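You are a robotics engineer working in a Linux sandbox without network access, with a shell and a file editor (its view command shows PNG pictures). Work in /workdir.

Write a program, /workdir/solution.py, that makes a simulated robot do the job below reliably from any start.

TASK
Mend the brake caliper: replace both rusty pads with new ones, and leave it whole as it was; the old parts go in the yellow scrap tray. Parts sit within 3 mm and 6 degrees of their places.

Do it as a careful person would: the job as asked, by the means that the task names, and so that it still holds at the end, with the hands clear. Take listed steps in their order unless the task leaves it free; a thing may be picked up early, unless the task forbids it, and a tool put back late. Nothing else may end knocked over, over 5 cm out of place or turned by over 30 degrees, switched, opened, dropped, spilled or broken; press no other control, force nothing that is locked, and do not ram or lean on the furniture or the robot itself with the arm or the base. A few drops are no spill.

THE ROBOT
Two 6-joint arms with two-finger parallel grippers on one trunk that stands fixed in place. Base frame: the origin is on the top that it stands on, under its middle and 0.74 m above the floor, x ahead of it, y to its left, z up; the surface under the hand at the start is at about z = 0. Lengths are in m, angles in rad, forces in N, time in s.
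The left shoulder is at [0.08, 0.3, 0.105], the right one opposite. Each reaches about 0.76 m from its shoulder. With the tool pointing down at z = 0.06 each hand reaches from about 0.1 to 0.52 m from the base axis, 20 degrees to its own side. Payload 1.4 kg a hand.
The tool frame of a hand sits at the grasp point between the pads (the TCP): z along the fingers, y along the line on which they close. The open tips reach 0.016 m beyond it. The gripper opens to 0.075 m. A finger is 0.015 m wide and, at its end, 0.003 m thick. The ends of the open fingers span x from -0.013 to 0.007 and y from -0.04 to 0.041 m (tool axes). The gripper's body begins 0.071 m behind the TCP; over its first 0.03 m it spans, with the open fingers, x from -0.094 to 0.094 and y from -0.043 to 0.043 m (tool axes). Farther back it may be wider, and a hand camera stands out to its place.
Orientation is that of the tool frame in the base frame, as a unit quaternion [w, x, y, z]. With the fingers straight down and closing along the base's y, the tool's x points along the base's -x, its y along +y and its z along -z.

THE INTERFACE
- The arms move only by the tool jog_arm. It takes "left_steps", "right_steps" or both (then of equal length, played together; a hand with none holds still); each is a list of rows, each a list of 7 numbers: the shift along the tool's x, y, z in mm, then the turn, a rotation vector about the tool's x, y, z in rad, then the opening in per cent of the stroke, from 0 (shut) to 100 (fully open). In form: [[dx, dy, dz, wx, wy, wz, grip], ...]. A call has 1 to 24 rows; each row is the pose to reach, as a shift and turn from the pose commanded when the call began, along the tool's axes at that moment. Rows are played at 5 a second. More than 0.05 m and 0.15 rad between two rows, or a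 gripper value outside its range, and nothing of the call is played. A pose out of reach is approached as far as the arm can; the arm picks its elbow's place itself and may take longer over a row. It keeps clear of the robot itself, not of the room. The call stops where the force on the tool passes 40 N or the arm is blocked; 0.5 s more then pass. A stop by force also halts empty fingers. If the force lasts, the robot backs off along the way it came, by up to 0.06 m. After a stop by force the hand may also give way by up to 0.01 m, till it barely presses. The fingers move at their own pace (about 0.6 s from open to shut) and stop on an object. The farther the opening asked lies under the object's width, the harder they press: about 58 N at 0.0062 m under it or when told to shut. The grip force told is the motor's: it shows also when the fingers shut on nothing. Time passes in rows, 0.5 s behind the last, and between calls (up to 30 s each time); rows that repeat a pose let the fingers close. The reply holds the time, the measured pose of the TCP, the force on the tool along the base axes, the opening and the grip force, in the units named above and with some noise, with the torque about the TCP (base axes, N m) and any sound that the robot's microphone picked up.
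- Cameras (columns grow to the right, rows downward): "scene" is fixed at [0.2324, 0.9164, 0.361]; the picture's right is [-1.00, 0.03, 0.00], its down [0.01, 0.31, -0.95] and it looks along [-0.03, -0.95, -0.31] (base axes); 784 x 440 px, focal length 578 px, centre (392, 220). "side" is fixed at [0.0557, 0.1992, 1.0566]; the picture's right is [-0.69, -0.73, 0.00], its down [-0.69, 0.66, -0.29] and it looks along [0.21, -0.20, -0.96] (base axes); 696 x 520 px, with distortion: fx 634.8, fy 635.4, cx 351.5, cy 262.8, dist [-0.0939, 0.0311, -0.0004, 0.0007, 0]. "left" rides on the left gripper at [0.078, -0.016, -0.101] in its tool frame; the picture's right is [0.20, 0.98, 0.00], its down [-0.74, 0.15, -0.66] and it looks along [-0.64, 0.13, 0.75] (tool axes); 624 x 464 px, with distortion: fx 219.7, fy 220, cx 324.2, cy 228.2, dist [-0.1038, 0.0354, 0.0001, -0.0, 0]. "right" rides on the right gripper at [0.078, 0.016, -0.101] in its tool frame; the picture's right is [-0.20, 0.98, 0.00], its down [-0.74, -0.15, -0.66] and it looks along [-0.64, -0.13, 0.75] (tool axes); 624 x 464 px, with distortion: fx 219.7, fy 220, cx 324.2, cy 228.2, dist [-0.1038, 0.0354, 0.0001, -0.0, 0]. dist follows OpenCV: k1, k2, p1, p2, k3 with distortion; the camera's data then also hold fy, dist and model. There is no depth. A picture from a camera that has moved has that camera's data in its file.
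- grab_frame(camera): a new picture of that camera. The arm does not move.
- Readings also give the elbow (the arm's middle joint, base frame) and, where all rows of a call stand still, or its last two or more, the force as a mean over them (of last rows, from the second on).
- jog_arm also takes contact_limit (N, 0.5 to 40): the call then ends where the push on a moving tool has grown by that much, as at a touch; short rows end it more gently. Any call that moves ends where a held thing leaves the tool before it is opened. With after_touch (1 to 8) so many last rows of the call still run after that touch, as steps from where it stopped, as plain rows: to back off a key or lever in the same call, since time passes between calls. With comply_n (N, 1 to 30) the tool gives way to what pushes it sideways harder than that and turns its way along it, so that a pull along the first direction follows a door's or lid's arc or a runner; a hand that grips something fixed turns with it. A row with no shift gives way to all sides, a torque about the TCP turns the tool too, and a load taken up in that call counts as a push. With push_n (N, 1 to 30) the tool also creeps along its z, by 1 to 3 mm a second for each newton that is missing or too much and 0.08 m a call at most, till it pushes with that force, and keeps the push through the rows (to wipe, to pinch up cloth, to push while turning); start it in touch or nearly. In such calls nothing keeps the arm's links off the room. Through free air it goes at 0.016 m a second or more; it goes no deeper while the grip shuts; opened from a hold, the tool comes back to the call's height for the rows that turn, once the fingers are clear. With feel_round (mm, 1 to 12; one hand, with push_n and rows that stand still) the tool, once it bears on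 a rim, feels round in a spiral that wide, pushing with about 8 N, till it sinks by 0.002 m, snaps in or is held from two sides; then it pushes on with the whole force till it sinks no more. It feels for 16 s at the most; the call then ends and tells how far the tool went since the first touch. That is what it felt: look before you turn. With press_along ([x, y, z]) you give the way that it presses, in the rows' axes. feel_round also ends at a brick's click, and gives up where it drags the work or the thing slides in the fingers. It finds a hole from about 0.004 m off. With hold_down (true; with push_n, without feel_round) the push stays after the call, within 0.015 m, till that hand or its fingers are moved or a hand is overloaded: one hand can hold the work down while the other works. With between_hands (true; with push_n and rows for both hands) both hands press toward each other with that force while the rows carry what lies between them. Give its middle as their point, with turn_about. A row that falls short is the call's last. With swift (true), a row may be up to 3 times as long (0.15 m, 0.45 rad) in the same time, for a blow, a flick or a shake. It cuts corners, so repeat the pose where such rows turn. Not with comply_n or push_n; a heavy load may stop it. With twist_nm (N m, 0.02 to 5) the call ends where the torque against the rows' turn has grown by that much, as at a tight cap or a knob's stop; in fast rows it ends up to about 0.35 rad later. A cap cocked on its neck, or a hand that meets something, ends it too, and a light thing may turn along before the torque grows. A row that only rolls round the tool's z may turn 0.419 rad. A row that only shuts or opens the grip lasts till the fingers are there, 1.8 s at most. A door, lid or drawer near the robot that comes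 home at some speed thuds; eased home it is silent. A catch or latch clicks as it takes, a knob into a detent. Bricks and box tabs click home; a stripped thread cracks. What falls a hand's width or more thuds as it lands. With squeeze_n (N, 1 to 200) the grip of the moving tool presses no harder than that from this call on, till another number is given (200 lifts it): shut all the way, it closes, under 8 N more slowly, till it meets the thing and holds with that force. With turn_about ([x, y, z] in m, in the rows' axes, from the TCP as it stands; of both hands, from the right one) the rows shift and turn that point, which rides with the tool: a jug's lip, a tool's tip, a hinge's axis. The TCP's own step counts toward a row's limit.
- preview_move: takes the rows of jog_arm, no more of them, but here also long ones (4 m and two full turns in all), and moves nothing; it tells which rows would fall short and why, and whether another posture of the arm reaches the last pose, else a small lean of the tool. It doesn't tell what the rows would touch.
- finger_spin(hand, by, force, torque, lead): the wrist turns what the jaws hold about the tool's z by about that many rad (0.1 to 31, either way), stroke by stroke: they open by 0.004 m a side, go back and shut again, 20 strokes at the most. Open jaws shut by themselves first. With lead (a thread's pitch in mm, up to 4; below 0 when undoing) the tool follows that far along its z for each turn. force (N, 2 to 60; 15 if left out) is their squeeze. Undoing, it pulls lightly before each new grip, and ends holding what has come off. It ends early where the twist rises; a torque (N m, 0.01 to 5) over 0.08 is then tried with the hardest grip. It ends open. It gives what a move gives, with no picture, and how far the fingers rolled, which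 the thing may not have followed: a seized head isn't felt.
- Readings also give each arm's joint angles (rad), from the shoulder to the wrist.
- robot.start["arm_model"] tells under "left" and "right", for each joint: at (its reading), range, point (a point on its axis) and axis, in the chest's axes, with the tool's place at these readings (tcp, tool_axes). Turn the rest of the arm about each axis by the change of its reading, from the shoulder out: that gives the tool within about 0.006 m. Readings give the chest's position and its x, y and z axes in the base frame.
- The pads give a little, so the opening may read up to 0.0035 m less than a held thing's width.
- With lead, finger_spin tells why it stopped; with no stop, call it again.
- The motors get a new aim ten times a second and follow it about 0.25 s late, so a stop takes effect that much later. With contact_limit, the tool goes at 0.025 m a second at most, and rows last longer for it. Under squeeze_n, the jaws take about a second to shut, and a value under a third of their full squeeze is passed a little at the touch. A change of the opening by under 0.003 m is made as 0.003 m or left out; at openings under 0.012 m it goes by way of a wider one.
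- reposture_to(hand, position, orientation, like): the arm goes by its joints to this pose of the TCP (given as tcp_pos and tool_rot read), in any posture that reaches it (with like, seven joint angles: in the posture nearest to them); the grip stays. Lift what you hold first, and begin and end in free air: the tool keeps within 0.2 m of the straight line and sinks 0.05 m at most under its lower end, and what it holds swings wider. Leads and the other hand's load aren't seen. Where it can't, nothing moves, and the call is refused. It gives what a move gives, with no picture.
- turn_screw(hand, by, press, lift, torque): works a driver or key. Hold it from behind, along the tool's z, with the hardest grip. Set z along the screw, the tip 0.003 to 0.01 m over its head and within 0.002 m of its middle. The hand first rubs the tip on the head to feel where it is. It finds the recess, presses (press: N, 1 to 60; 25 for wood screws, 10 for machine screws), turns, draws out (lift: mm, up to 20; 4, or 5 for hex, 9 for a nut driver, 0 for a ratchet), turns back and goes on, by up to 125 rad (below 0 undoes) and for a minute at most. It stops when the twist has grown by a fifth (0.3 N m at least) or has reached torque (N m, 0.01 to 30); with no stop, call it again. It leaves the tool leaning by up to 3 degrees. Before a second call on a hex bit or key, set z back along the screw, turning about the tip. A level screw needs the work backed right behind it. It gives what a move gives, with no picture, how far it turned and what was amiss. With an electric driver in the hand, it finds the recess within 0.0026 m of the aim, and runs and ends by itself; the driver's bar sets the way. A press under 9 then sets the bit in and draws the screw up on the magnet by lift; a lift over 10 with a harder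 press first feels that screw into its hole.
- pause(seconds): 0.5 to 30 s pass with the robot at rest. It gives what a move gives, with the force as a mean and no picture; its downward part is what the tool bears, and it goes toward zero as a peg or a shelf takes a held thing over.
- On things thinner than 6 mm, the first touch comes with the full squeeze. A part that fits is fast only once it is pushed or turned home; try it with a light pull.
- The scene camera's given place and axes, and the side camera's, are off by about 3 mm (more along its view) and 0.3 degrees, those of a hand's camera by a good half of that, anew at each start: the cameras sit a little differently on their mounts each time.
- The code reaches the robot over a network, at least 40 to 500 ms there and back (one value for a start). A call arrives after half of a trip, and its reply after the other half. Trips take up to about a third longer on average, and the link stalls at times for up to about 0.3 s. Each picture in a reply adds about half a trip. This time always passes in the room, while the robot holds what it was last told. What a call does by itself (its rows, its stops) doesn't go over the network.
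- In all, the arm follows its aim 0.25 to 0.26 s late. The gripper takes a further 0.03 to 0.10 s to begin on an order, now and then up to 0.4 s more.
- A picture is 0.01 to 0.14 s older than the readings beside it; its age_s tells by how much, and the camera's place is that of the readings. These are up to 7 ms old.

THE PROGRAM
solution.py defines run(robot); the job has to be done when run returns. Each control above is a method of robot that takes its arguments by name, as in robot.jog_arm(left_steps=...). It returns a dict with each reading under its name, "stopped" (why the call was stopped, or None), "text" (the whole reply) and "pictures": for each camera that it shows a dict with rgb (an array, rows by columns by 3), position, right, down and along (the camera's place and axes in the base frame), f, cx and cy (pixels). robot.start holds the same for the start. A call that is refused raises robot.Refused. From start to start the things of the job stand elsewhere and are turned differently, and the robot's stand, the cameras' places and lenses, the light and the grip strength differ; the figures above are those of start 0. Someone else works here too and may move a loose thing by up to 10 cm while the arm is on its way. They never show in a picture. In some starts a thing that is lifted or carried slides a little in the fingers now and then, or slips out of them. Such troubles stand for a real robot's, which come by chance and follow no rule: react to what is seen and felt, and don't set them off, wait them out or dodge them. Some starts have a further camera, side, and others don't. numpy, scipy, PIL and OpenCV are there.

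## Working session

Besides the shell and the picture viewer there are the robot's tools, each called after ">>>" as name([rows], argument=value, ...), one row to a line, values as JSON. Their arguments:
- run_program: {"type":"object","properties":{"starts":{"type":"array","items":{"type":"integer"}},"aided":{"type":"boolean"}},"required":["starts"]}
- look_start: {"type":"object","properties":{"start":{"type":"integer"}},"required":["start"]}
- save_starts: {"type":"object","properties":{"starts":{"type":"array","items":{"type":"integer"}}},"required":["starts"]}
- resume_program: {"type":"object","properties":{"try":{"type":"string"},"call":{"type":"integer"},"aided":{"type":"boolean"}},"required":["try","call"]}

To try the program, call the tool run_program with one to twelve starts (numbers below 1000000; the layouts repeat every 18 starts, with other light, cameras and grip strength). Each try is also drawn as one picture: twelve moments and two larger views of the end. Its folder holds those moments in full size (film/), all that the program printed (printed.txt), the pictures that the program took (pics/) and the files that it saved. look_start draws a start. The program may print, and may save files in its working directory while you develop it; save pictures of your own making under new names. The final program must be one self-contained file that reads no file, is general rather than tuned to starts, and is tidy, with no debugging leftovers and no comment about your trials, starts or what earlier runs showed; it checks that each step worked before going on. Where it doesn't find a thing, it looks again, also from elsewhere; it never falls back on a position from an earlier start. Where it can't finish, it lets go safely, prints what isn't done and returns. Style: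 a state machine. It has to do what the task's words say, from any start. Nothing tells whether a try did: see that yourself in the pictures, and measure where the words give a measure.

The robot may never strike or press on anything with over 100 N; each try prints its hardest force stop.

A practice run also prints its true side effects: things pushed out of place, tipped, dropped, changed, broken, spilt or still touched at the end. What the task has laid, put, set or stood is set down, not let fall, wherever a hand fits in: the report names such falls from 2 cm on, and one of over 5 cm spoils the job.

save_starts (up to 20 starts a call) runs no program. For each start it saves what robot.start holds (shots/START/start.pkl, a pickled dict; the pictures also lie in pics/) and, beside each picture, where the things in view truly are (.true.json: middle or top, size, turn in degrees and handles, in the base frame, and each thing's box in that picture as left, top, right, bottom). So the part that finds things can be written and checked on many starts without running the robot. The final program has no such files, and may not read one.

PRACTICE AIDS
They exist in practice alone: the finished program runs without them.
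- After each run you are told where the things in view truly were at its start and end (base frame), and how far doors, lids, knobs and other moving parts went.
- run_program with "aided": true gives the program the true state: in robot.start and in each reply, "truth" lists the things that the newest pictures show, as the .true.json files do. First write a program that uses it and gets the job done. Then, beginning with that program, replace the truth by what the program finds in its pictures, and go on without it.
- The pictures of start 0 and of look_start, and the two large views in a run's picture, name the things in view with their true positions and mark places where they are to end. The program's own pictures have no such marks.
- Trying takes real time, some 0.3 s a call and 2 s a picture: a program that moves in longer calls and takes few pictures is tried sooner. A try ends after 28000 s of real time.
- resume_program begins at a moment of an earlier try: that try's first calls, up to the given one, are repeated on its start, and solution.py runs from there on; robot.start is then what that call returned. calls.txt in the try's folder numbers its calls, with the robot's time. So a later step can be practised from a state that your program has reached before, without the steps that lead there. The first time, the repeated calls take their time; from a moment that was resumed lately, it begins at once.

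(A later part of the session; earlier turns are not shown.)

```bash
cd /workdir && cat src/f_job.py
```

```text
# --------------------------------------------------------------------------- the job

CRUISE, CARRY = 135, 175          # heights of the tool when it is empty and when it carries something
TILT = 30                         # of the left hand at the caliper
TOUCH = (-2, 0, 10)               # where the fingers take a thing, in the tool frame
PARKED = 69.5                     # how far a pin is drawn to clear the pads and still hang in its lug
HARDEST = 30                      # newtons on a pin
FOOTPRINT = 42                    # radius of the bare table that a part is set down on
FAIR = 6                          # the ease that is good enough
PATIENCE = 20                     # troubles before the job is given up
REST = {'left': tool_at((260, 300, 175), 0, 0), 'right': tool_at((250, -300, 175), 0, 0)}

Grip = namedtuple('Grip', 'arm pose opening width squeeze')


def head_grip(arm):
    """The fingers on two flats of a pin's head."""
    return Grip(arm, tool_at((5.7, 0, 0), 0, TILT, (-1.5, 0, 8)), 30, 13.5, 200)


def bar_grip(arm, heading=-90, tilt=TILT):
    """The fingers on the ends of the spring's bar."""
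    return Grip(arm, tool_at((0, 0, 12.5), heading, tilt, TOUCH), 64, 50, 20)


def plate_grip(arm, heading, tilt=TILT):
    """The fingers on both faces of a pad's back plate, under its notch."""
    return Grip(arm, tool_at((2.5, 0, 58), heading, tilt, TOUCH), 24, 5, 200)


def side_grip(arm, heading, tilt):
    """The fingers on both sides of a pad: on the plate if they come from its back, else on the lining."""
    from_back = (heading == 0) == (tilt > 0)
    return Grip(arm, tool_at((3 if from_back else 14, 0, 32), heading, tilt, TOUCH), STROKE, 64, 200)


def turned(lies, step):
    return [at(yaw=yaw) @ lie for lie in lies for yaw in range(0, 360, step)]


def pin_in_lug(side, drawn):
    """The pose of a pin that is drawn so far, drooping once it is out of the far lug, and the point it hangs by."""
    lug = at(x=27 + max(drawn, 0))
    return PIN_SEATS[side] @ at(x=-drawn) @ lug @ at(pitch=-3 * (drawn > 50)) @ inverse(lug), lug


class Job:
    """The state machine. Each state does one step, checks it, and returns the next state."""

    def __init__(self, robot):
        belief = Belief()
        self.left, self.right = self.arms = [Arm(robot, side, belief) for side in ('left', 'right')]
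        self.bench = Bench(belief)
        add = self.bench.add
        self.caliper = caliper = add('caliper', CALIPER, RED)
        self.tray, self.holder = add('tray', TRAY, YELLOW), add('holder', HOLDER, DARK)
        self.spring = add('spring', SPRING, STEEL, 'seated', IN_SLOT, caliper, SPRING_SEAT)
        self.pins = {side: add('pin', PIN, YELLOW, 'seated', IN_LUG, caliper, PIN_SEATS[side]) for side in SIGNS}
        self.old_pads = {side: add('old pad', OLD_PAD, RUST, 'seated', IN_SLOT, caliper, PAD_SEATS[side])
                         for side in SIGNS}
        self.new_pads = {side: add('new pad', NEW_PAD, BLUE, 'holder', IN_SLOT, self.holder, HOLDER_SEATS[side])
                         for side in SIGNS}
        self.part = self.side = self.goal = None    # the part at hand, its side of the caliper, where it is to go
        self.grip = self.spots = None               # how it is held, and where it may be set down on its way

    # ---- looking

    def go(self, arm, goal, height):
        """Travel with one arm, the other one out of its way."""
        other = self.right if arm is self.left else self.left
        if distance(other.pose, REST[other.side]) > 50:
            other.travel(REST[other.side], CRUISE)
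        arm.travel(goal, CARRY if arm.load and height else height)

    def lookouts(self, near):
        """Arms and their poses for looking at a place from three sides, and then at the whole table."""
        others = sorted(itertools.product((190, 330), range(-340, 461, 160)), key=lambda p: np.hypot(*(near - p)))
        for place, turn in [(near, 0), (near, -45), (near, 45)] + [(place, 0) for place in others]:
            arm = self.left if place[1] > -40 or self.left.load else self.right
            heading = np.degrees(np.arctan2(*(place - arm.pivots[0, :2])[::-1])) + turn
            tools = [at(*place, yaw=heading) @ tool_at((4 - 3 * tilt, 0, 190), 0, tilt) for tilt in (8, 20, 35)]
            yield from [(arm, tool) for tool in tools if arm.margin(tool) > FAIR][:1]

    def seats(self, thing):
        """The places made for a thing, to which it may have gone back."""
        if thing.body is PIN:
            return [('ajar', IN_LUG, self.caliper, *pin_in_lug(self.side, drawn)) for drawn in range(0, 81, 8)]
        if thing.body is SPRING:
            return [('ajar', ON_PADS, self.caliper, SPRING_SEAT, at(z=12))]
        if thing is not self.part:
            return []
        seats = [('seated', IN_SLOT, self.caliper, PAD_SEATS[self.side])]
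        return seats + [('holder', IN_SLOT, self.holder, HOLDER_SEATS[self.side])] * (thing.body is NEW_PAD)

    def look_at(self, arm, tool):
        """Take a picture from a pose, and take bearings from the big things in it."""
        self.go(arm, tool, CRUISE)
        view = arm.look()
        for base in sorted((self.caliper, self.tray, self.holder), key=lambda base: distance(base.pose, tool)):
            if base.known and distance(base.pose, tool) < 330:
                self.bench.track(arm, view, base, .55)
        return view

    def find(self, thing, near):
        """Look for a thing from one lookout after the other."""
        for arm, tool in self.lookouts(np.array(near, float)):
            view = self.look_at(arm, tool)
            guesses = self.seats(thing) + self.bench.discover(arm, view, thing, near)
            if self.bench.identify(arm, view, thing, guesses):
                return
        thing.is_now('lost', ON_TABLE, None, at(*near))
        raise Trouble(f'the {thing.name} is not to be found')

    def see(self, arm, thing):
        """Look at a thing afresh, and at what it rests in; what is not there any more counts as lost."""
        view, base = arm.look(), thing.parent or thing
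        if not self.bench.track(arm, view, base):
            missing = base
        elif thing is not base and not self.bench.sight(arm, view, thing):
            missing = thing
        else:
            return
        if missing is not self.caliper:
            missing.lose()
        raise Trouble(f'the {missing.name} is not where it was')

    def see_held(self, target=None):
        """Look at how the part sits in the fingers, and at where it is to go."""
        arm = self.grip.arm
        view = arm.look()
        if not self.bench.follow(arm, view, self.part):
            raise Trouble(f'the {self.part.name} is not in the fingers as it was')
        log('    in hand', show(offset(inverse(self.part.pivot) @ self.grip.pose @ self.part.local @ self.part.pivot, np.eye(4))), round(arm.width, 1))  #D
        if target and not self.bench.track(arm, view, target):
            if target is not self.caliper:
                target.lose()
            raise Trouble(f'the {target.name} is not where it was')
        return view

    # ---- planning

    def grips(self):
        """The grips with which the part at hand can be put in its place, the usual one first, and all its grips."""
        if self.part.body is PIN:
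            return [head_grip(self.left)], []
        if self.part.body is SPRING:
            return [bar_grip(self.left)], [bar_grip(*how) for how in itertools.product(self.arms, (-90, 90), (10, 30))]
        every = [plate_grip(*how) for how in itertools.product(self.arms, (-90, 90), range(0, 41, 10))]
        every += [side_grip(*how) for how in itertools.product(self.arms, (0, 180), (-55, -45, 45, 55, 65))]
        final = [plate_grip(self.left, 90 * self.side)]
        return final + [grip for grip in every if grip.arm is self.left and self.part.body is OLD_PAD], every

    def plan_stopover(self, now, final, every):
        """The best of the grips now for standing the part where a final grip can take it, and the spots for that.

        Where no grip leads there easily, the spots are those from which another grip does.
        """
        part, ease = self.part, self.bench.ease
        spots, room = self.bench.free_spots(part, FOOTPRINT, self.caliper.pose[0, 3] + 40)

        def narrowed(grip, worth):
            return np.minimum(worth, ease(part, grip, spots, worth > 0))

        worth = np.max([narrowed(grip, room) for grip in final[:1]], axis=0)
        for last in (False, True):
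            plans = [(grip, narrowed(grip, np.minimum(worth, first))) for grip, first in now]
            grip, best = max(plans, key=lambda plan: plan[1].max())
            if last or best.max() > FAIR:
                break
            worth = np.max([worth] + [narrowed(other, np.minimum(room, narrowed(other, worth).max()))
                                      for other in every if other.opening < STROKE], axis=0)
        score = best - .02 * np.linalg.norm(spots[:, :3, 3] - part.pose[:3, 3], axis=1)
        log('stopover', grip.arm.side, best.max(), last)  #D
        return grip, [spots[k] for k in np.argsort(-score) if best[k] > 0]

    # ---- handling

    def grasp(self, grip):
        """Come down on the part, looking on the way, and shut the fingers on it."""
        arm, part = grip.arm, self.part
        heights = (30, 0) if part.parent is self.caliper else (85, 30, 0)
        for loose in (part, part.parent):
            if loose not in (None, self.caliper):
                loose.doubt()
        arm.opening = grip.opening
        self.go(arm, at(z=heights[0]) @ part.pose @ grip.pose, CRUISE)
        for height in heights:
            if height < heights[0]:
                arm.glide(at(z=height + 22) @ part.pose @ grip.pose, at(z=height) @ part.pose @ grip.pose)
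            self.see(arm, part)
        arm.settle(part.pose @ grip.pose, .7)
        arm.set_opening(0, squeeze_n=grip.squeeze)
        log('grasp', part.name, arm.width, show(offset(arm.pose, part.pose @ grip.pose)))  #D
        if abs(arm.width - grip.width) > 3 + .06 * grip.width:
            self.let_go(arm, grip.opening)
            raise Trouble(f'the fingers missed the {part.name}')
        plumb = at(*TOUCH, pitch=np.degrees(np.arctan2(-arm.pose[2, 0], -arm.pose[2, 2])))
        part.is_now('held', IN_FINGERS, arm, inverse(grip.pose), grip.pose @ plumb)
        self.grip, arm.load = grip, arm.width

    def lower(self, goal, beyond):
        """Lower the part towards the goal till it bears; returns how far above the goal it stays."""
        arm, part = self.grip.arm, self.part
        tool = goal @ inverse(part.local)
        height = reached = part.pose[2, 3] - goal[2, 3]
        sag = part.pose[2, 3] - (arm.command @ inverse(arm.aim(arm.pose)) @ part.pose)[2, 3] + arm.trim[2]
        height -= sag
        while height > -beyond and reached - height - sag < 3.5:
            height -= np.clip(height - 3, 2.5, 9)
            arm.glide(at(z=height) @ tool)
            reached = part.pose[2, 3] - goal[2, 3]
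            log('  lower', round(height), round(sag, 1), show(offset(part.pose, goal)))  #D
        return reached

    @staticmethod
    def let_go(arm, opening):
        """Take the pressure off, open the fingers and go up."""
        arm.load = None
        arm.glide(arm.pose)
        arm.set_opening(opening)
        arm.glide(at(z=35) @ arm.pose)

    def put_in_caliper(self, seat, way_in):
        """Carry the part over its seat, look at each offset of the way in, and work it down."""
        arm, part = self.left, self.part

        def tool(step=np.eye(4)):
            return self.caliper.pose @ seat @ step @ inverse(part.local)

        self.go(arm, tool(way_in[0]), 0 if distance(arm.pose, tool(way_in[0])) < 30 else CARRY)
        for step in way_in:
            if step is not way_in[0]:
                arm.glide(tool(step))
            self.see_held(self.caliper)
            arm.settle(tool(step))
        for _ in range(3):
            height = self.lower(self.caliper.pose @ seat @ at(x=way_in[-1][0, 3]), 6)
            if height < .5:
                return
            log('jiggle', height)  #D
            circle = ((3, 0), (0, 4), (0, 4), (-2, 0), (0, -4), (0, -4), (0, 0))
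            arm.glide(*(tool(at(x, y, height - 5)) for x, y in circle))
        if height > 4:
            arm.glide(tool(way_in[0]))
            part.doubt()
            raise Trouble(f'the {part.name} does not go in')

    def drawn(self):
        """How far the pin at hand is out of its seat."""
        return -(inverse(self.caliper.pose @ PIN_SEATS[self.side]) @ self.part.pose)[0, 3]

    def pin_tool(self, drawn):
        return self.caliper.pose @ PIN_SEATS[self.side] @ at(x=-drawn) @ inverse(self.part.local)

    def slide_pin(self, target, hardest):
        """Slide the held pin along its holes, pressing as hard as that takes; a click at its seat ends it too."""
        arm, force = self.left, 0.
        sign = np.sign(target - self.drawn())
        direction = -sign * self.caliper.pose[:3, 0]
        for _ in range(60):
            goal = self.drawn() + sign * min(5, sign * (target - self.drawn()))
            arm.glide(self.pin_tool(goal), force=force * direction)
            lag = sign * (goal - self.drawn())
            log(f'  slide {goal:.0f} F{force:.1f}', show(offset(arm.pose, self.pin_tool(goal))), arm.reply['left_force'], arm.heard, true_pin(self, self.side))  #D
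            if sign * (target - self.drawn()) < 1 or (force >= hardest and lag > 3) or (arm.heard and goal < 4):
                break
            force = 0 if lag < -4 else np.clip(force + lag / arm.give(direction), 0, hardest)
        arm.glide(self.pin_tool(self.drawn() - .3 * sign * force))

    def release_pin(self, least, most):
        """Let go of the pin, and see that it is drawn as far as it should be."""
        self.part.is_now('ajar', IN_LUG, self.caliper, *pin_in_lug(self.side, self.drawn()))
        self.let_go(self.left, self.grip.opening)
        self.see(self.left, self.part)
        log('released', self.drawn(), true_pin(self, self.side))  #D
        if not least < self.drawn() < most:
            raise Trouble(f'the pin is not {self.goal} as it should be')
        self.part.place = self.goal

    # ---- states

    def survey(self):
        """Find the cameras' places on the hands, then the caliper, the tray and the holder."""
        for arm in self.arms:
            for heading in (0, 40, -40):
                arm.travel(REST[arm.side] @ at(yaw=heading), 0)
                if arm.calibrate(arm.look()):
                    break
        for thing, near in ((self.caliper, (290, 100)), (self.tray, (280, 300)), (self.holder, (250, -170))):
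            if not thing.known:
                self.find(thing, near)
                if np.hypot(*(thing.pose[:2, 3] - near)) > 60:
                    self.look_at(*next(self.lookouts(thing.pose[:2, 3])))
        return self.choose

    def choose(self):
        """Go on with the first step that is still to do."""
        if not self.caliper.known:
            return self.survey
        refit = any(pad.place != 'seated' for pad in self.new_pads.values())
        spring = {0: self.spring}
        steps = [(self.pins, 'parked', self.park_pin)] * (refit or self.spring.place != 'seated')
        steps += [(spring, 'table', self.set_down)] * refit
        steps += [(self.old_pads, 'tray', self.lay_in_tray), (self.new_pads, 'seated', self.seat_pad),
                  (spring, 'seated', self.seat_spring), (self.pins, 'seated', self.press_pin)]
        for parts, self.goal, put in steps:
            for self.side, self.part in parts.items():
                if self.part.place == 'held':
                    return put if self.spots is None else self.set_down
                if self.part.place != self.goal:
                    return self.take if self.part.known else self.look_for
        return self.inspect

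    def look_for(self):
        thing = self.part if self.part.place == 'lost' else self.part.parent
        self.find(thing, thing.pose[:2, 3])
        if thing.body is OLD_PAD and self.bench.lies_in(thing, self.tray):
            thing.is_now('tray', LYING, self.tray, inverse(self.tray.pose) @ thing.pose)
        log('found', thing.name, thing.place, show(offset(thing.pose, np.eye(4))), true_things(self, TRUE_NAMES[thing.name]))  #D
        return self.choose

    def take(self):
        """Pick the part up: as it is needed if that can be done, else for a stopover on the table."""
        part, (final, every) = self.part, self.grips()
        in_caliper = part.parent is self.caliper
        if part is self.spring and not in_caliper and part.pose[:2, 1] @ (self.left.pivots[0] - part.pose[:3, 3])[:2] < 0:
            part.local = part.local @ at(yaw=180)

        def workable(grips):
            rated = [(grip, self.bench.ease(part, grip, part.pose[None])[0]) for grip in grips
                     if grip.opening < STROKE or part.pose[2, 2] < .9]
            return [(final[0], EASY)] if in_caliper else [entry for entry in rated if entry[1] > 0]

        grip, ease = max(workable(final), key=lambda entry: entry[1], default=(None, 0))
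        self.spots = None
        if ease < FAIR or self.goal == 'table':
            if not workable(every):
                part.lose()
                raise Trouble(f'there is no way to take the {part.name}')
            grip, self.spots = self.plan_stopover(workable(every), final, every)
        self.grasp(grip)
        if part.body is not PIN:
            height = 76 if in_caliper and part is not self.spring else 28
            grip.arm.glide(*(at(z=height * k / 3) @ grip.arm.pose for k in (1, 2, 3)))
            self.see_held()
        return self.choose

    def park_pin(self):
        for hardest in (HARDEST, 4, 4, 4):
            self.slide_pin(PARKED, hardest)
            self.see_held(self.caliper)
            self.left.settle(self.pin_tool(self.drawn()))
            log('drawn', self.drawn(), true_pin(self, self.side))  #D
            if abs(self.drawn() - PARKED) < 1.5:
                break
        self.release_pin(PARKED - 3, PARKED + 5)
        return self.choose

    def press_pin(self):
        self.left.settle(self.pin_tool(self.drawn()))
        self.slide_pin(-12, HARDEST)
        self.release_pin(-5, 2)
        return self.choose

    def set_down(self):
        """Stand the part on the first of its spots that shows bare table."""
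        arm, part = self.grip.arm, self.part
        while self.spots:
            spot = self.spots[0]
            log('spot', spot[:2, 3], yaw_of(spot))  #D
            self.go(arm, at(z=45) @ spot @ inverse(part.local), CARRY)
            if self.bench.is_bare(arm, self.see_held(), spot[:3, 3], FOOTPRINT):
                arm.glide(at(z=12) @ spot @ inverse(part.local))
                arm.settle(at(z=12) @ spot @ inverse(part.local), 1)
                self.lower(spot, 14)
                part.is_now('table', ON_TABLE if part is self.spring else STANDING, None, spot)
                self.let_go(arm, self.grip.opening + 2)
                self.see(arm, part)
                return self.choose
            self.spots = [other for other in self.spots if distance(spot, other) > FOOTPRINT]
        raise Trouble(f'there is no room for the {part.name}')

    def lay_in_tray(self):
        """Put the pad's foot on the tray's floor, leaning far over, so that it lies down as the fingers leave."""
        arm, pad, tray = self.left, self.part, self.tray
        if tray.known:
            self.go(arm, tool_at((*tray.pose[:2, 3] + (10, -20), 185), -60, 15), CARRY)
            tray.doubt()
            self.see_held(tray)
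        else:
            self.find(tray, tray.pose[:2, 3])
        other = self.old_pads[-self.side]
        taken = (inverse(tray.pose) @ other.pose @ at(*pad.body.middle))[1, 3] if other.place == 'tray' else -self.side
        options = []
        for x, y, yaw, way, lean in itertools.product((-15, 0, 15), (30, 45), range(0, 360, 15), SIGNS, (45, 60, 90)):
            foot = at(x, -np.sign(taken) * y, 4, yaw=yaw) @ at(x=-25 * way)
            options.append([foot @ at(pitch=way * degrees) @ at(x=-15 * (way > 0)) for degrees in (lean, 90)])
        options = np.array(options)
        ease = self.bench.ease(pad, self.grip._replace(pose=inverse(pad.local)), tray.pose @ options[:, 0])
        leaning, flat = options[(ease.clip(max=2 * FAIR) - 6 * options[:, 0, 2, 2] + .1 * abs(options[:, 0, 1, 3])).argmax()]
        log('tray', ease.max(), leaning[2, 2])  #D
        self.go(arm, at(z=45) @ tray.pose @ leaning @ inverse(pad.local), CARRY)
        self.see_held(tray)
        arm.glide(at(z=20) @ tray.pose @ leaning @ inverse(pad.local))
        self.lower(tray.pose @ leaning, 14)
        pad.is_now('tray', LYING, tray, flat @ at(z=-8), at(*pad.body.middle, pitch=90))
        arm.load = None
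        arm.set_opening(self.grip.opening + 6)
        arm.glide(arm.pose @ at(z=-35), at(z=40) @ arm.pose @ at(z=-35))
        view = arm.look()
        self.bench.track(arm, view, tray)
        log('laid', true_things(self, 'rusty pad'))  #D
        if not (self.bench.track(arm, view, pad) and self.bench.lies_in(pad, tray)):
            pad.lose()
        return self.choose

    def seat_pad(self):
        pad, seat = self.part, PAD_SEATS[self.side]
        self.put_in_caliper(seat, [at(x=5, z=76), at(x=4, z=56), at(x=.8, z=51)])
        pad.is_now('seated', IN_SLOT, self.caliper, seat)
        self.let_go(self.left, 20)
        self.see(self.left, pad)
        log('fitted', show(offset(pad.local, seat)), true_things(self, 'new blue pad'))  #D
        return self.choose

    def seat_spring(self):
        arm, spring = self.left, self.spring
        self.put_in_caliper(SPRING_SEAT, [at(z=28), at(z=8)])
        spring.is_now('ajar', ON_PADS, self.caliper, SPRING_SEAT, at(z=12))
        self.let_go(arm, 62)
        self.see(arm, spring)
        self.go(arm, self.caliper.pose @ tool_at((-20, 0, 140), 0, 15), CRUISE)
        self.see(arm, spring)
        error = offset(spring.local, SPRING_SEAT)
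        log('spring', show(error), true_things(self, 'pad spring'))  #D
        if (np.abs(error) > in_radians((2, 1.8, 1.5, 4, 3, 4))).any():
            raise Trouble('the spring does not lie in the notches')
        spring.place = 'seated'
        return self.choose

    def inspect(self):
        self.go(self.left, self.caliper.pose @ tool_at((-20, 0, 140), 0, 15), CRUISE)
        self.see(self.left, self.spring)
        self.go(self.left, REST['left'], CRUISE)
        return None

    def regroup(self):
        """After a trouble: note what has left the fingers, and raise the empty hands."""
        for arm in self.arms:
            if self.part and self.part.parent is arm and not arm.load:
                self.part.lose()
            if not arm.load and arm.pose[2, 3] < CRUISE:
                arm.glide(at(z=20) @ arm.pose)
        return self.choose

    def give_up(self):
        return None


def run(robot):
    job = Job(robot)
    state, troubles = job.survey, 0
    while state:
        log('==', state.__name__, job.part and job.part.name, job.side, LAST['r'].get('clock')) if state != job.choose else save(False)  #D
        try:
            state = state()
        except (Trouble, robot.Refused) as trouble:
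            log('TROUBLE', trouble, true_things(job, TRUE_NAMES[job.part.name]) if job.part else '')  #D
            print(trouble)
            troubles += 1
            state = job.regroup if troubles < 6 else job.give_up
    save()  #D
```

```bash
cd /workdir && cat src/z_debug.py dev/mock.py dev/m1.py dev/lib.py sub.py o.sh ov.py; ls runs; ls runs/014; ls runs/014/*
```

```text
import pickle, time
np.set_printoptions(precision=2, suppress=True, linewidth=200)
OUT = open('out.txt', 'w'); NOTES = []; VIEWS = []; T0 = time.process_time()
def log(*a): print(*[round(float(x), 2) if isinstance(x, (float, np.floating)) else x for x in a], file=OUT, flush=True)
def show(e): return '[' + ' '.join(f'{x:.1f}' for x in np.r_[e[:3], np.degrees(e[3:])]) + ']'
_look = Arm.look
def look(self):
    v = _look(self); v.number = len(VIEWS); VIEWS.append(dict(side=self.side, camera=self.camera, width=self.width, mount=self.mount)); return v
Arm.look = look
BODIES = dict(CALIPER=CALIPER, HOLDER=HOLDER, TRAY=TRAY, OLD_PAD=OLD_PAD, NEW_PAD=NEW_PAD, PIN=PIN, SPRING=SPRING, F0=FINGERS[-1], F1=FINGERS[1], PALM=PALM)
def bname(b): return next((k for k, v in BODIES.items() if v is b), None)
def note(bench, arm, view, thing, expected, result, others, good):
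    e = offset(arm.camera @ result.pose, arm.camera @ expected)
    t = template(view, thing.body, result.pose, others, False)
    like = view.likeness(*t) if t else -1
    log(f'  #{view.number} n{len(NOTES)} {thing.name} q{result.quality:.2f} n{result.count} l{like:.2f}', show(e), '' if result.quality >= good else 'BAD')
    NOTES.append(dict(view=view.number, name=thing.name, place=thing.place, body=bname(thing.body), pose=result.pose, expected=expected, q=result.quality, others=[(bname(b), T) for b, T in others], camera=arm.camera, d=arm.offsets.copy()))
LAST = {}
_read = Arm.read
def read(self, reply):
    _read(self, reply); LAST['r'] = reply
    if 'truth' in reply and 'c' not in LAST:
        c = [t for t in things_of(reply) if t['name'] == 'pad spring']
        if c: LAST['c'] = np.array([*c[0]['centre'][:2], 0]) * 1000
Arm.read = read
def things_of(r):
    t = r.get('truth', []); return t['things'] if isinstance(t, dict) else t
def true_things(job, name):
    return [((np.array(t['centre']) * 1000 - LAST.get('c', 0)).round().astype(int).tolist(), t['yaw'], t['tilt']) for t in things_of(LAST['r']) if t['name'] == name]
def true_pin(job, side):
    return [(-c[0] - 8, c[1] - 24 * side, c[2], y + 90, t - 90) for c, y, t in true_things(job, 'pad pin') if abs(c[1] - 24 * side) < 24]
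TRUE_NAMES = {'pin': 'pad pin', 'spring': 'pad spring', 'old pad': 'rusty pad', 'new pad': 'new blue pad', 'tray': 'yellow scrap tray', 'holder': 'pad holder', 'caliper': 'x'}
def save(end=True):
    if end: log('cpu', time.process_time() - T0, 'clock', LAST['r'].get('clock'))
    pickle.dump((VIEWS, NOTES), open('log.pkl', 'wb'))
# offline stand-in for the robot: ideal arms, pictures rendered from the program's own shapes. Finds logic errors only.
exec(open('/workdir/dev/lib.py').read().replace('"OUT = sys.stdout"','"OUT = open(\'/tmp/mock_%d.txt\' % os.getpid(), \'w\')"'))
RGB={RED:(190,45,40),BLUE:(55,95,165),YELLOW:(215,190,65),RUST:(135,78,42),STEEL:(200,200,196),DARK:(62,62,60),TABLE:(165,134,104),LINING:(105,94,78),HAND:(55,55,53)}
RGB=np.array([RGB[k] for k in range(9)],np.float32)
class Mock:
    class Refused(Exception): pass
    def __init__(s,k,events=()):
        s.start=pickle.load(open(f'/workdir/shots/{k%18}/start.pkl','rb')); s.events=list(events); s.calls=0; s.clock=0; s.pics=0
        c,h,psi,_,_=pickle.load(open('/workdir/dev/lay.pkl','rb'))[k%18]
        C=s.C=at(*np.array(c)*1000); H=at(*np.array(h)*1000,yaw=psi)
        s.T={'caliper':[CALIPER,C],'tray':[TRAY,at(-40,255)@C],'holder':[HOLDER,H],'spring':[SPRING,C@SPRING_SEAT]}
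        for d in SIGNS: s.T.update({f'pin{d}':[PIN,C@PIN_SEATS[d]],f'old{d}':[OLD_PAD,C@PAD_SEATS[d]],f'new{d}':[NEW_PAD,H@HOLDER_SEATS[d]]})
        s.arms={n:Arm(s,n,Belief()) for n in ('left','right')}; s.held={}; s.R={k:v for k,v in s.start.items()}
        for n,a in s.arms.items(): a.tool=a.command=a.reading; a.view=View(s.start['pictures'][n]); a.R=a.view.rays(np.stack(np.meshgrid(np.arange(624),np.arange(464)),-1))
    def reply(s,stop=None,heard=None):
        r=dict(s.R,stopped=stop,heard=heard,clock=round(s.clock,1))
        for n,a in s.arms.items():
            q=Rotation.from_matrix(a.tool[:3,:3]).as_quat(); J=np.zeros(7); J[a.used]=a.solve(a.tool)
            r.update({n+'_tcp_pos':a.tool[:3,3]/1000,n+'_tool_rot':[q[3],*q[:3]],n+'_joint angles':J,n+'_grip_width':a.width/1000})
        return r
    def floor(s,name,F):
        B=s.T[name][0]; m=apply(F,B.middle); l=apply(inverse(s.C),m); low=apply(F,B.corners)[:,2].min()
        if abs(l[0])<25 and abs(l[1])<20: return (81.5 if B is SPRING else 30)-low
        t=apply(inverse(s.T['tray'][1]),m); h=apply(inverse(s.T['holder'][1]),m)
        return (4 if abs(t[0])<80 and abs(t[1])<100 else 10 if abs(h[0])<70 and abs(h[1])<45 else 0)-low
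    def settle(s,name):
        B,F=s.T[name]
        if B is PIN: return
        if B is not SPRING and F[2,2]<.9:
            up=F[2,0]>0; m=apply(F,B.middle); yaw=np.degrees(np.arctan2(F[1,1],F[0,1]))-90
            F=at(m[0],m[1],0,yaw=yaw,pitch=-90 if up else 90)@at(*-B.middle)
        s.T[name][1]=at(z=s.floor(name,F))@F
    def jog_arm(s,left_steps=None,right_steps=None,**o):
        n='left' if left_steps else 'right'; a=s.arms[n]; rows=left_steps or right_steps; s.calls+=1; base=a.command; heard=None
        assert 1<=len(rows)<=24; s.clock+=.2*len(rows)+.8
        for row in rows:
            T=base@pose(rotation(row[3:6]),row[:3]); assert distance(T,a.command)<50 and angle(T,a.command)<8.6,'row'; a.command=T
            if a.margin(T)<-25: print('far',n,a.margin(T))
            if n in s.held:
                name,rel=s.held[n]
                if name[:3]=='pin':
                    d=int(name[3:]); x=(inverse(s.C@PIN_SEATS[d])@T@rel)[0,3]
                    if x>0: heard='snap'
                    T=s.C@PIN_SEATS[d]@at(x=min(x,0))@inverse(rel)
                else: T=at(z=max(0,s.floor(name,T@rel)))@T
                s.T[name][1]=T@rel
            a.tool=T; w=row[6]*.75
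            for e in list(s.events):
                if e[0](s):
                    s.events.remove(e); was=n in s.held; e[1](s)
                    if was and n not in s.held: a.width=0; a.command=a.tool; return s.reply('the held thing left the tool')
            if n in s.held and w>a.width: s.settle(s.held.pop(n)[0])
            if n not in s.held:
                if w<1 and a.width>1:
                    for name,(B,F) in s.T.items():
                        if name in('caliper','tray','holder'): continue
                        ys=np.arange(-a.width/2,a.width/2,.25); P=np.array([(x,y,z) for y in ys for x in (-5,-2,1,4) for z in np.arange(2,15.1,.5)])
                        L=apply(inverse(F)@T,P); ins=(np.maximum.reduceat(B.planes[:,:3]@L.T+B.planes[:,3:],B.first)<0).any(0)
                        if ins.any(): y=P[ins,1]; w=np.ptp(y)+.25; s.T[name][1]=F=T@at(y=-(y.max()+y.min())/2)@inverse(T)@F; s.held[n]=(name,inverse(T)@F); break
                a.width=w
        return s.reply(None,heard)
    def grab_frame(s,camera):
        a=s.arms[camera]; cam=a.tool@a.mount; s.pics+=1
        sc=a.own_parts()+[(B,inverse(cam)@F) for B,F in s.T.values()]
        R=a.R.reshape(464,624,3)[:340].reshape(-1,3)
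        d,m,f=cast(sc,R); shade=np.ones(len(f))
        for i,(B,F) in enumerate(sc):
            k=(f>=0)&(f//OWN_FACES==i); N=B.planes[f[k]%OWN_FACES,:3]@(cam@F)[:3,:3].T; shade[k]=.78+.25*N@[-.4,.3,.85]
        im=np.full((464,624,3),50,np.float32); im[:340]=(RGB[m]*shade[:,None]).reshape(340,624,3)
        im=np.clip(cv2.GaussianBlur(im,(0,0),.7)+np.random.randn(464,624,3)*1.5,0,255).astype(np.uint8)
        if os.environ.get('PICS'): cv2.imwrite(f'/tmp/m_{s.pics-1}.png',im[...,::-1])
        return dict(pictures={camera:dict(s.start['pictures'][camera],rgb=im)})
    def report(s):
        for n,(B,F) in s.T.items():
            if n[:3] in('pin','new','spr'):
                seat=SPRING_SEAT if n=='spring' else (PIN_SEATS if n[0]=='p' else PAD_SEATS)[int(n[3:])]
                e=offset(inverse(s.C)@F,seat); print(n,round(np.linalg.norm(e[:3]),1),round(np.degrees(np.linalg.norm(e[3:]))),end='; ')
            if n[:3]=='old': print(n,apply(inverse(s.T['tray'][1])@F,B.middle).round(),end='; ')
        print(s.calls,'calls',s.pics,'pics',round(s.clock),OUT.name)
def holding(name,z=0,side=None): return lambda s: any(h[0]==name and side in(None,n) for n,h in s.held.items()) and s.T[name][1][2,3]>z
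def drop(name,F):
    def f(s): s.held={n:h for n,h in s.held.items() if h[0]!=name}; s.T[name][1]=F(s); s.settle(name)
    return f
def move(names,M):
    def f(s):
        c=at(*s.T[names[0]][1][:3,3])
        for n in names: s.T[n][1]=c@M@inverse(c)@s.T[n][1]
    return f
def save(end=True): pass
exec(open('/workdir/dev/mock.py').read())
for k in sys.argv[1:]:
    m=Mock(int(k)); run(m); print(k,end=': '); m.report()
import os, sys, glob, json
sys.path.insert(0,'/workdir')
from tile import tile
exec(''.join(open(f).read() for f in sorted(glob.glob('/workdir/src/[a-z]_*.py'))).replace("OUT = open('out.txt', 'w')","OUT = sys.stdout"),globals())
def rundir(r): return sorted(glob.glob(f'/workdir/runs/{r}*'))[-1]
def load(r):
    d=rundir(r); V,N=pickle.load(open(d+'/log.pkl','rb'))
    fs=[f for f in sorted(glob.glob(d+'/pics/*.png'),key=lambda f:int(os.path.basename(f).split('_')[0])) if not os.path.basename(f).startswith('000')][-len(V):]
    for v,f in zip(V,fs): v['file']=f
    return V,N
def view_of(v):
    j=json.load(open(v['file'][:-4]+'.json')); j['rgb']=cv2.imread(v['file'])[...,::-1].copy(); return View(j)
def overlay(view,scene,others=(),box=None,scale=3,pad=25):
    im=cv2.resize((view.image[...,::-1]*255).astype(np.uint8),None,fx=scale,fy=scale,interpolation=cv2.INTER_CUBIC); allp=[]
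    for n,(b,T) in enumerate(scene):
        e=visible_edges(view,b,T,list(others)); allp.append(np.clip(view.project(apply(T,b.corners)),0,view.size))
        if e is None: continue
        for p in (e[1]+.5)*scale-.5: cv2.circle(im,(int(round(p[0]*16)),int(round(p[1]*16))),14,[(0,255,0),(255,0,255),(255,255,0),(0,255,255),(0,0,255)][n%5],-1,cv2.LINE_AA,4)
    if box is None:
        p=np.vstack(allp); box=np.r_[np.maximum(p.min(0)-pad,0),p.max(0)+pad].astype(int)
    return im[box[1]*scale:box[3]*scale,box[0]*scale:box[2]*scale]
def sub(p,a,b,n=1):
    p='/workdir/src/'+{'a':'a_geometry','b':'b_shapes','c':'c_vision','d':'d_arm','e':'e_world','f':'f_job','z':'z_debug'}[p]+'.py'
    s=open(p).read(); assert s.count(a)>=1,(p,a); assert n!=1 or s.count(a)==1,('many',p,a); open(p,'w').write(s.replace(a,b))
cat $(ls -d /workdir/runs/$1* | tail -1)/out.txt
# ov.py RUN COLS SCALE n3 n5 v7 ...  (nK: note overlay, eK: with expected too, vK: plain view)
exec(open('/workdir/dev/lib.py').read())
V,N=load(sys.argv[1]); ims=[]; sc=int(sys.argv[3])
for a in sys.argv[4:]:
    k=int(a[1:])
    if a[0]=='v': im=cv2.imread(V[k]['file']); im=cv2.resize(im[:330,60:560],None,fx=sc,fy=sc,interpolation=cv2.INTER_CUBIC)
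    else:
        n=N[k]; B=BODIES[n['body']]
        im=overlay(view_of(V[n['view']]),[(B,n['pose'])]+([(B,n['expected'])] if a[0]=='e' else []),[(BODIES[b],T) for b,T in n['others'] if b],scale=sc).copy()
    cv2.putText(im,a,(3,14),0,.5,(255,255,255),2); ims.append(im)
tile(ims,int(sys.argv[2]))
002_start0
003_start0
004_start13
004_start3
004_start4
004_start9
005_start0
006_start0
007_start0
008_start0
009_start0
010_start0
011_start0
012_start1
012_start4
012_start8
013_start1
013_start2
013_start4
013_start8
014_start1
014_start2
014_start4
014_start8
015_start2ls: cannot access 'runs/014': No such file or directory
ls: cannot access 'runs/014/*': No such file or directory
```

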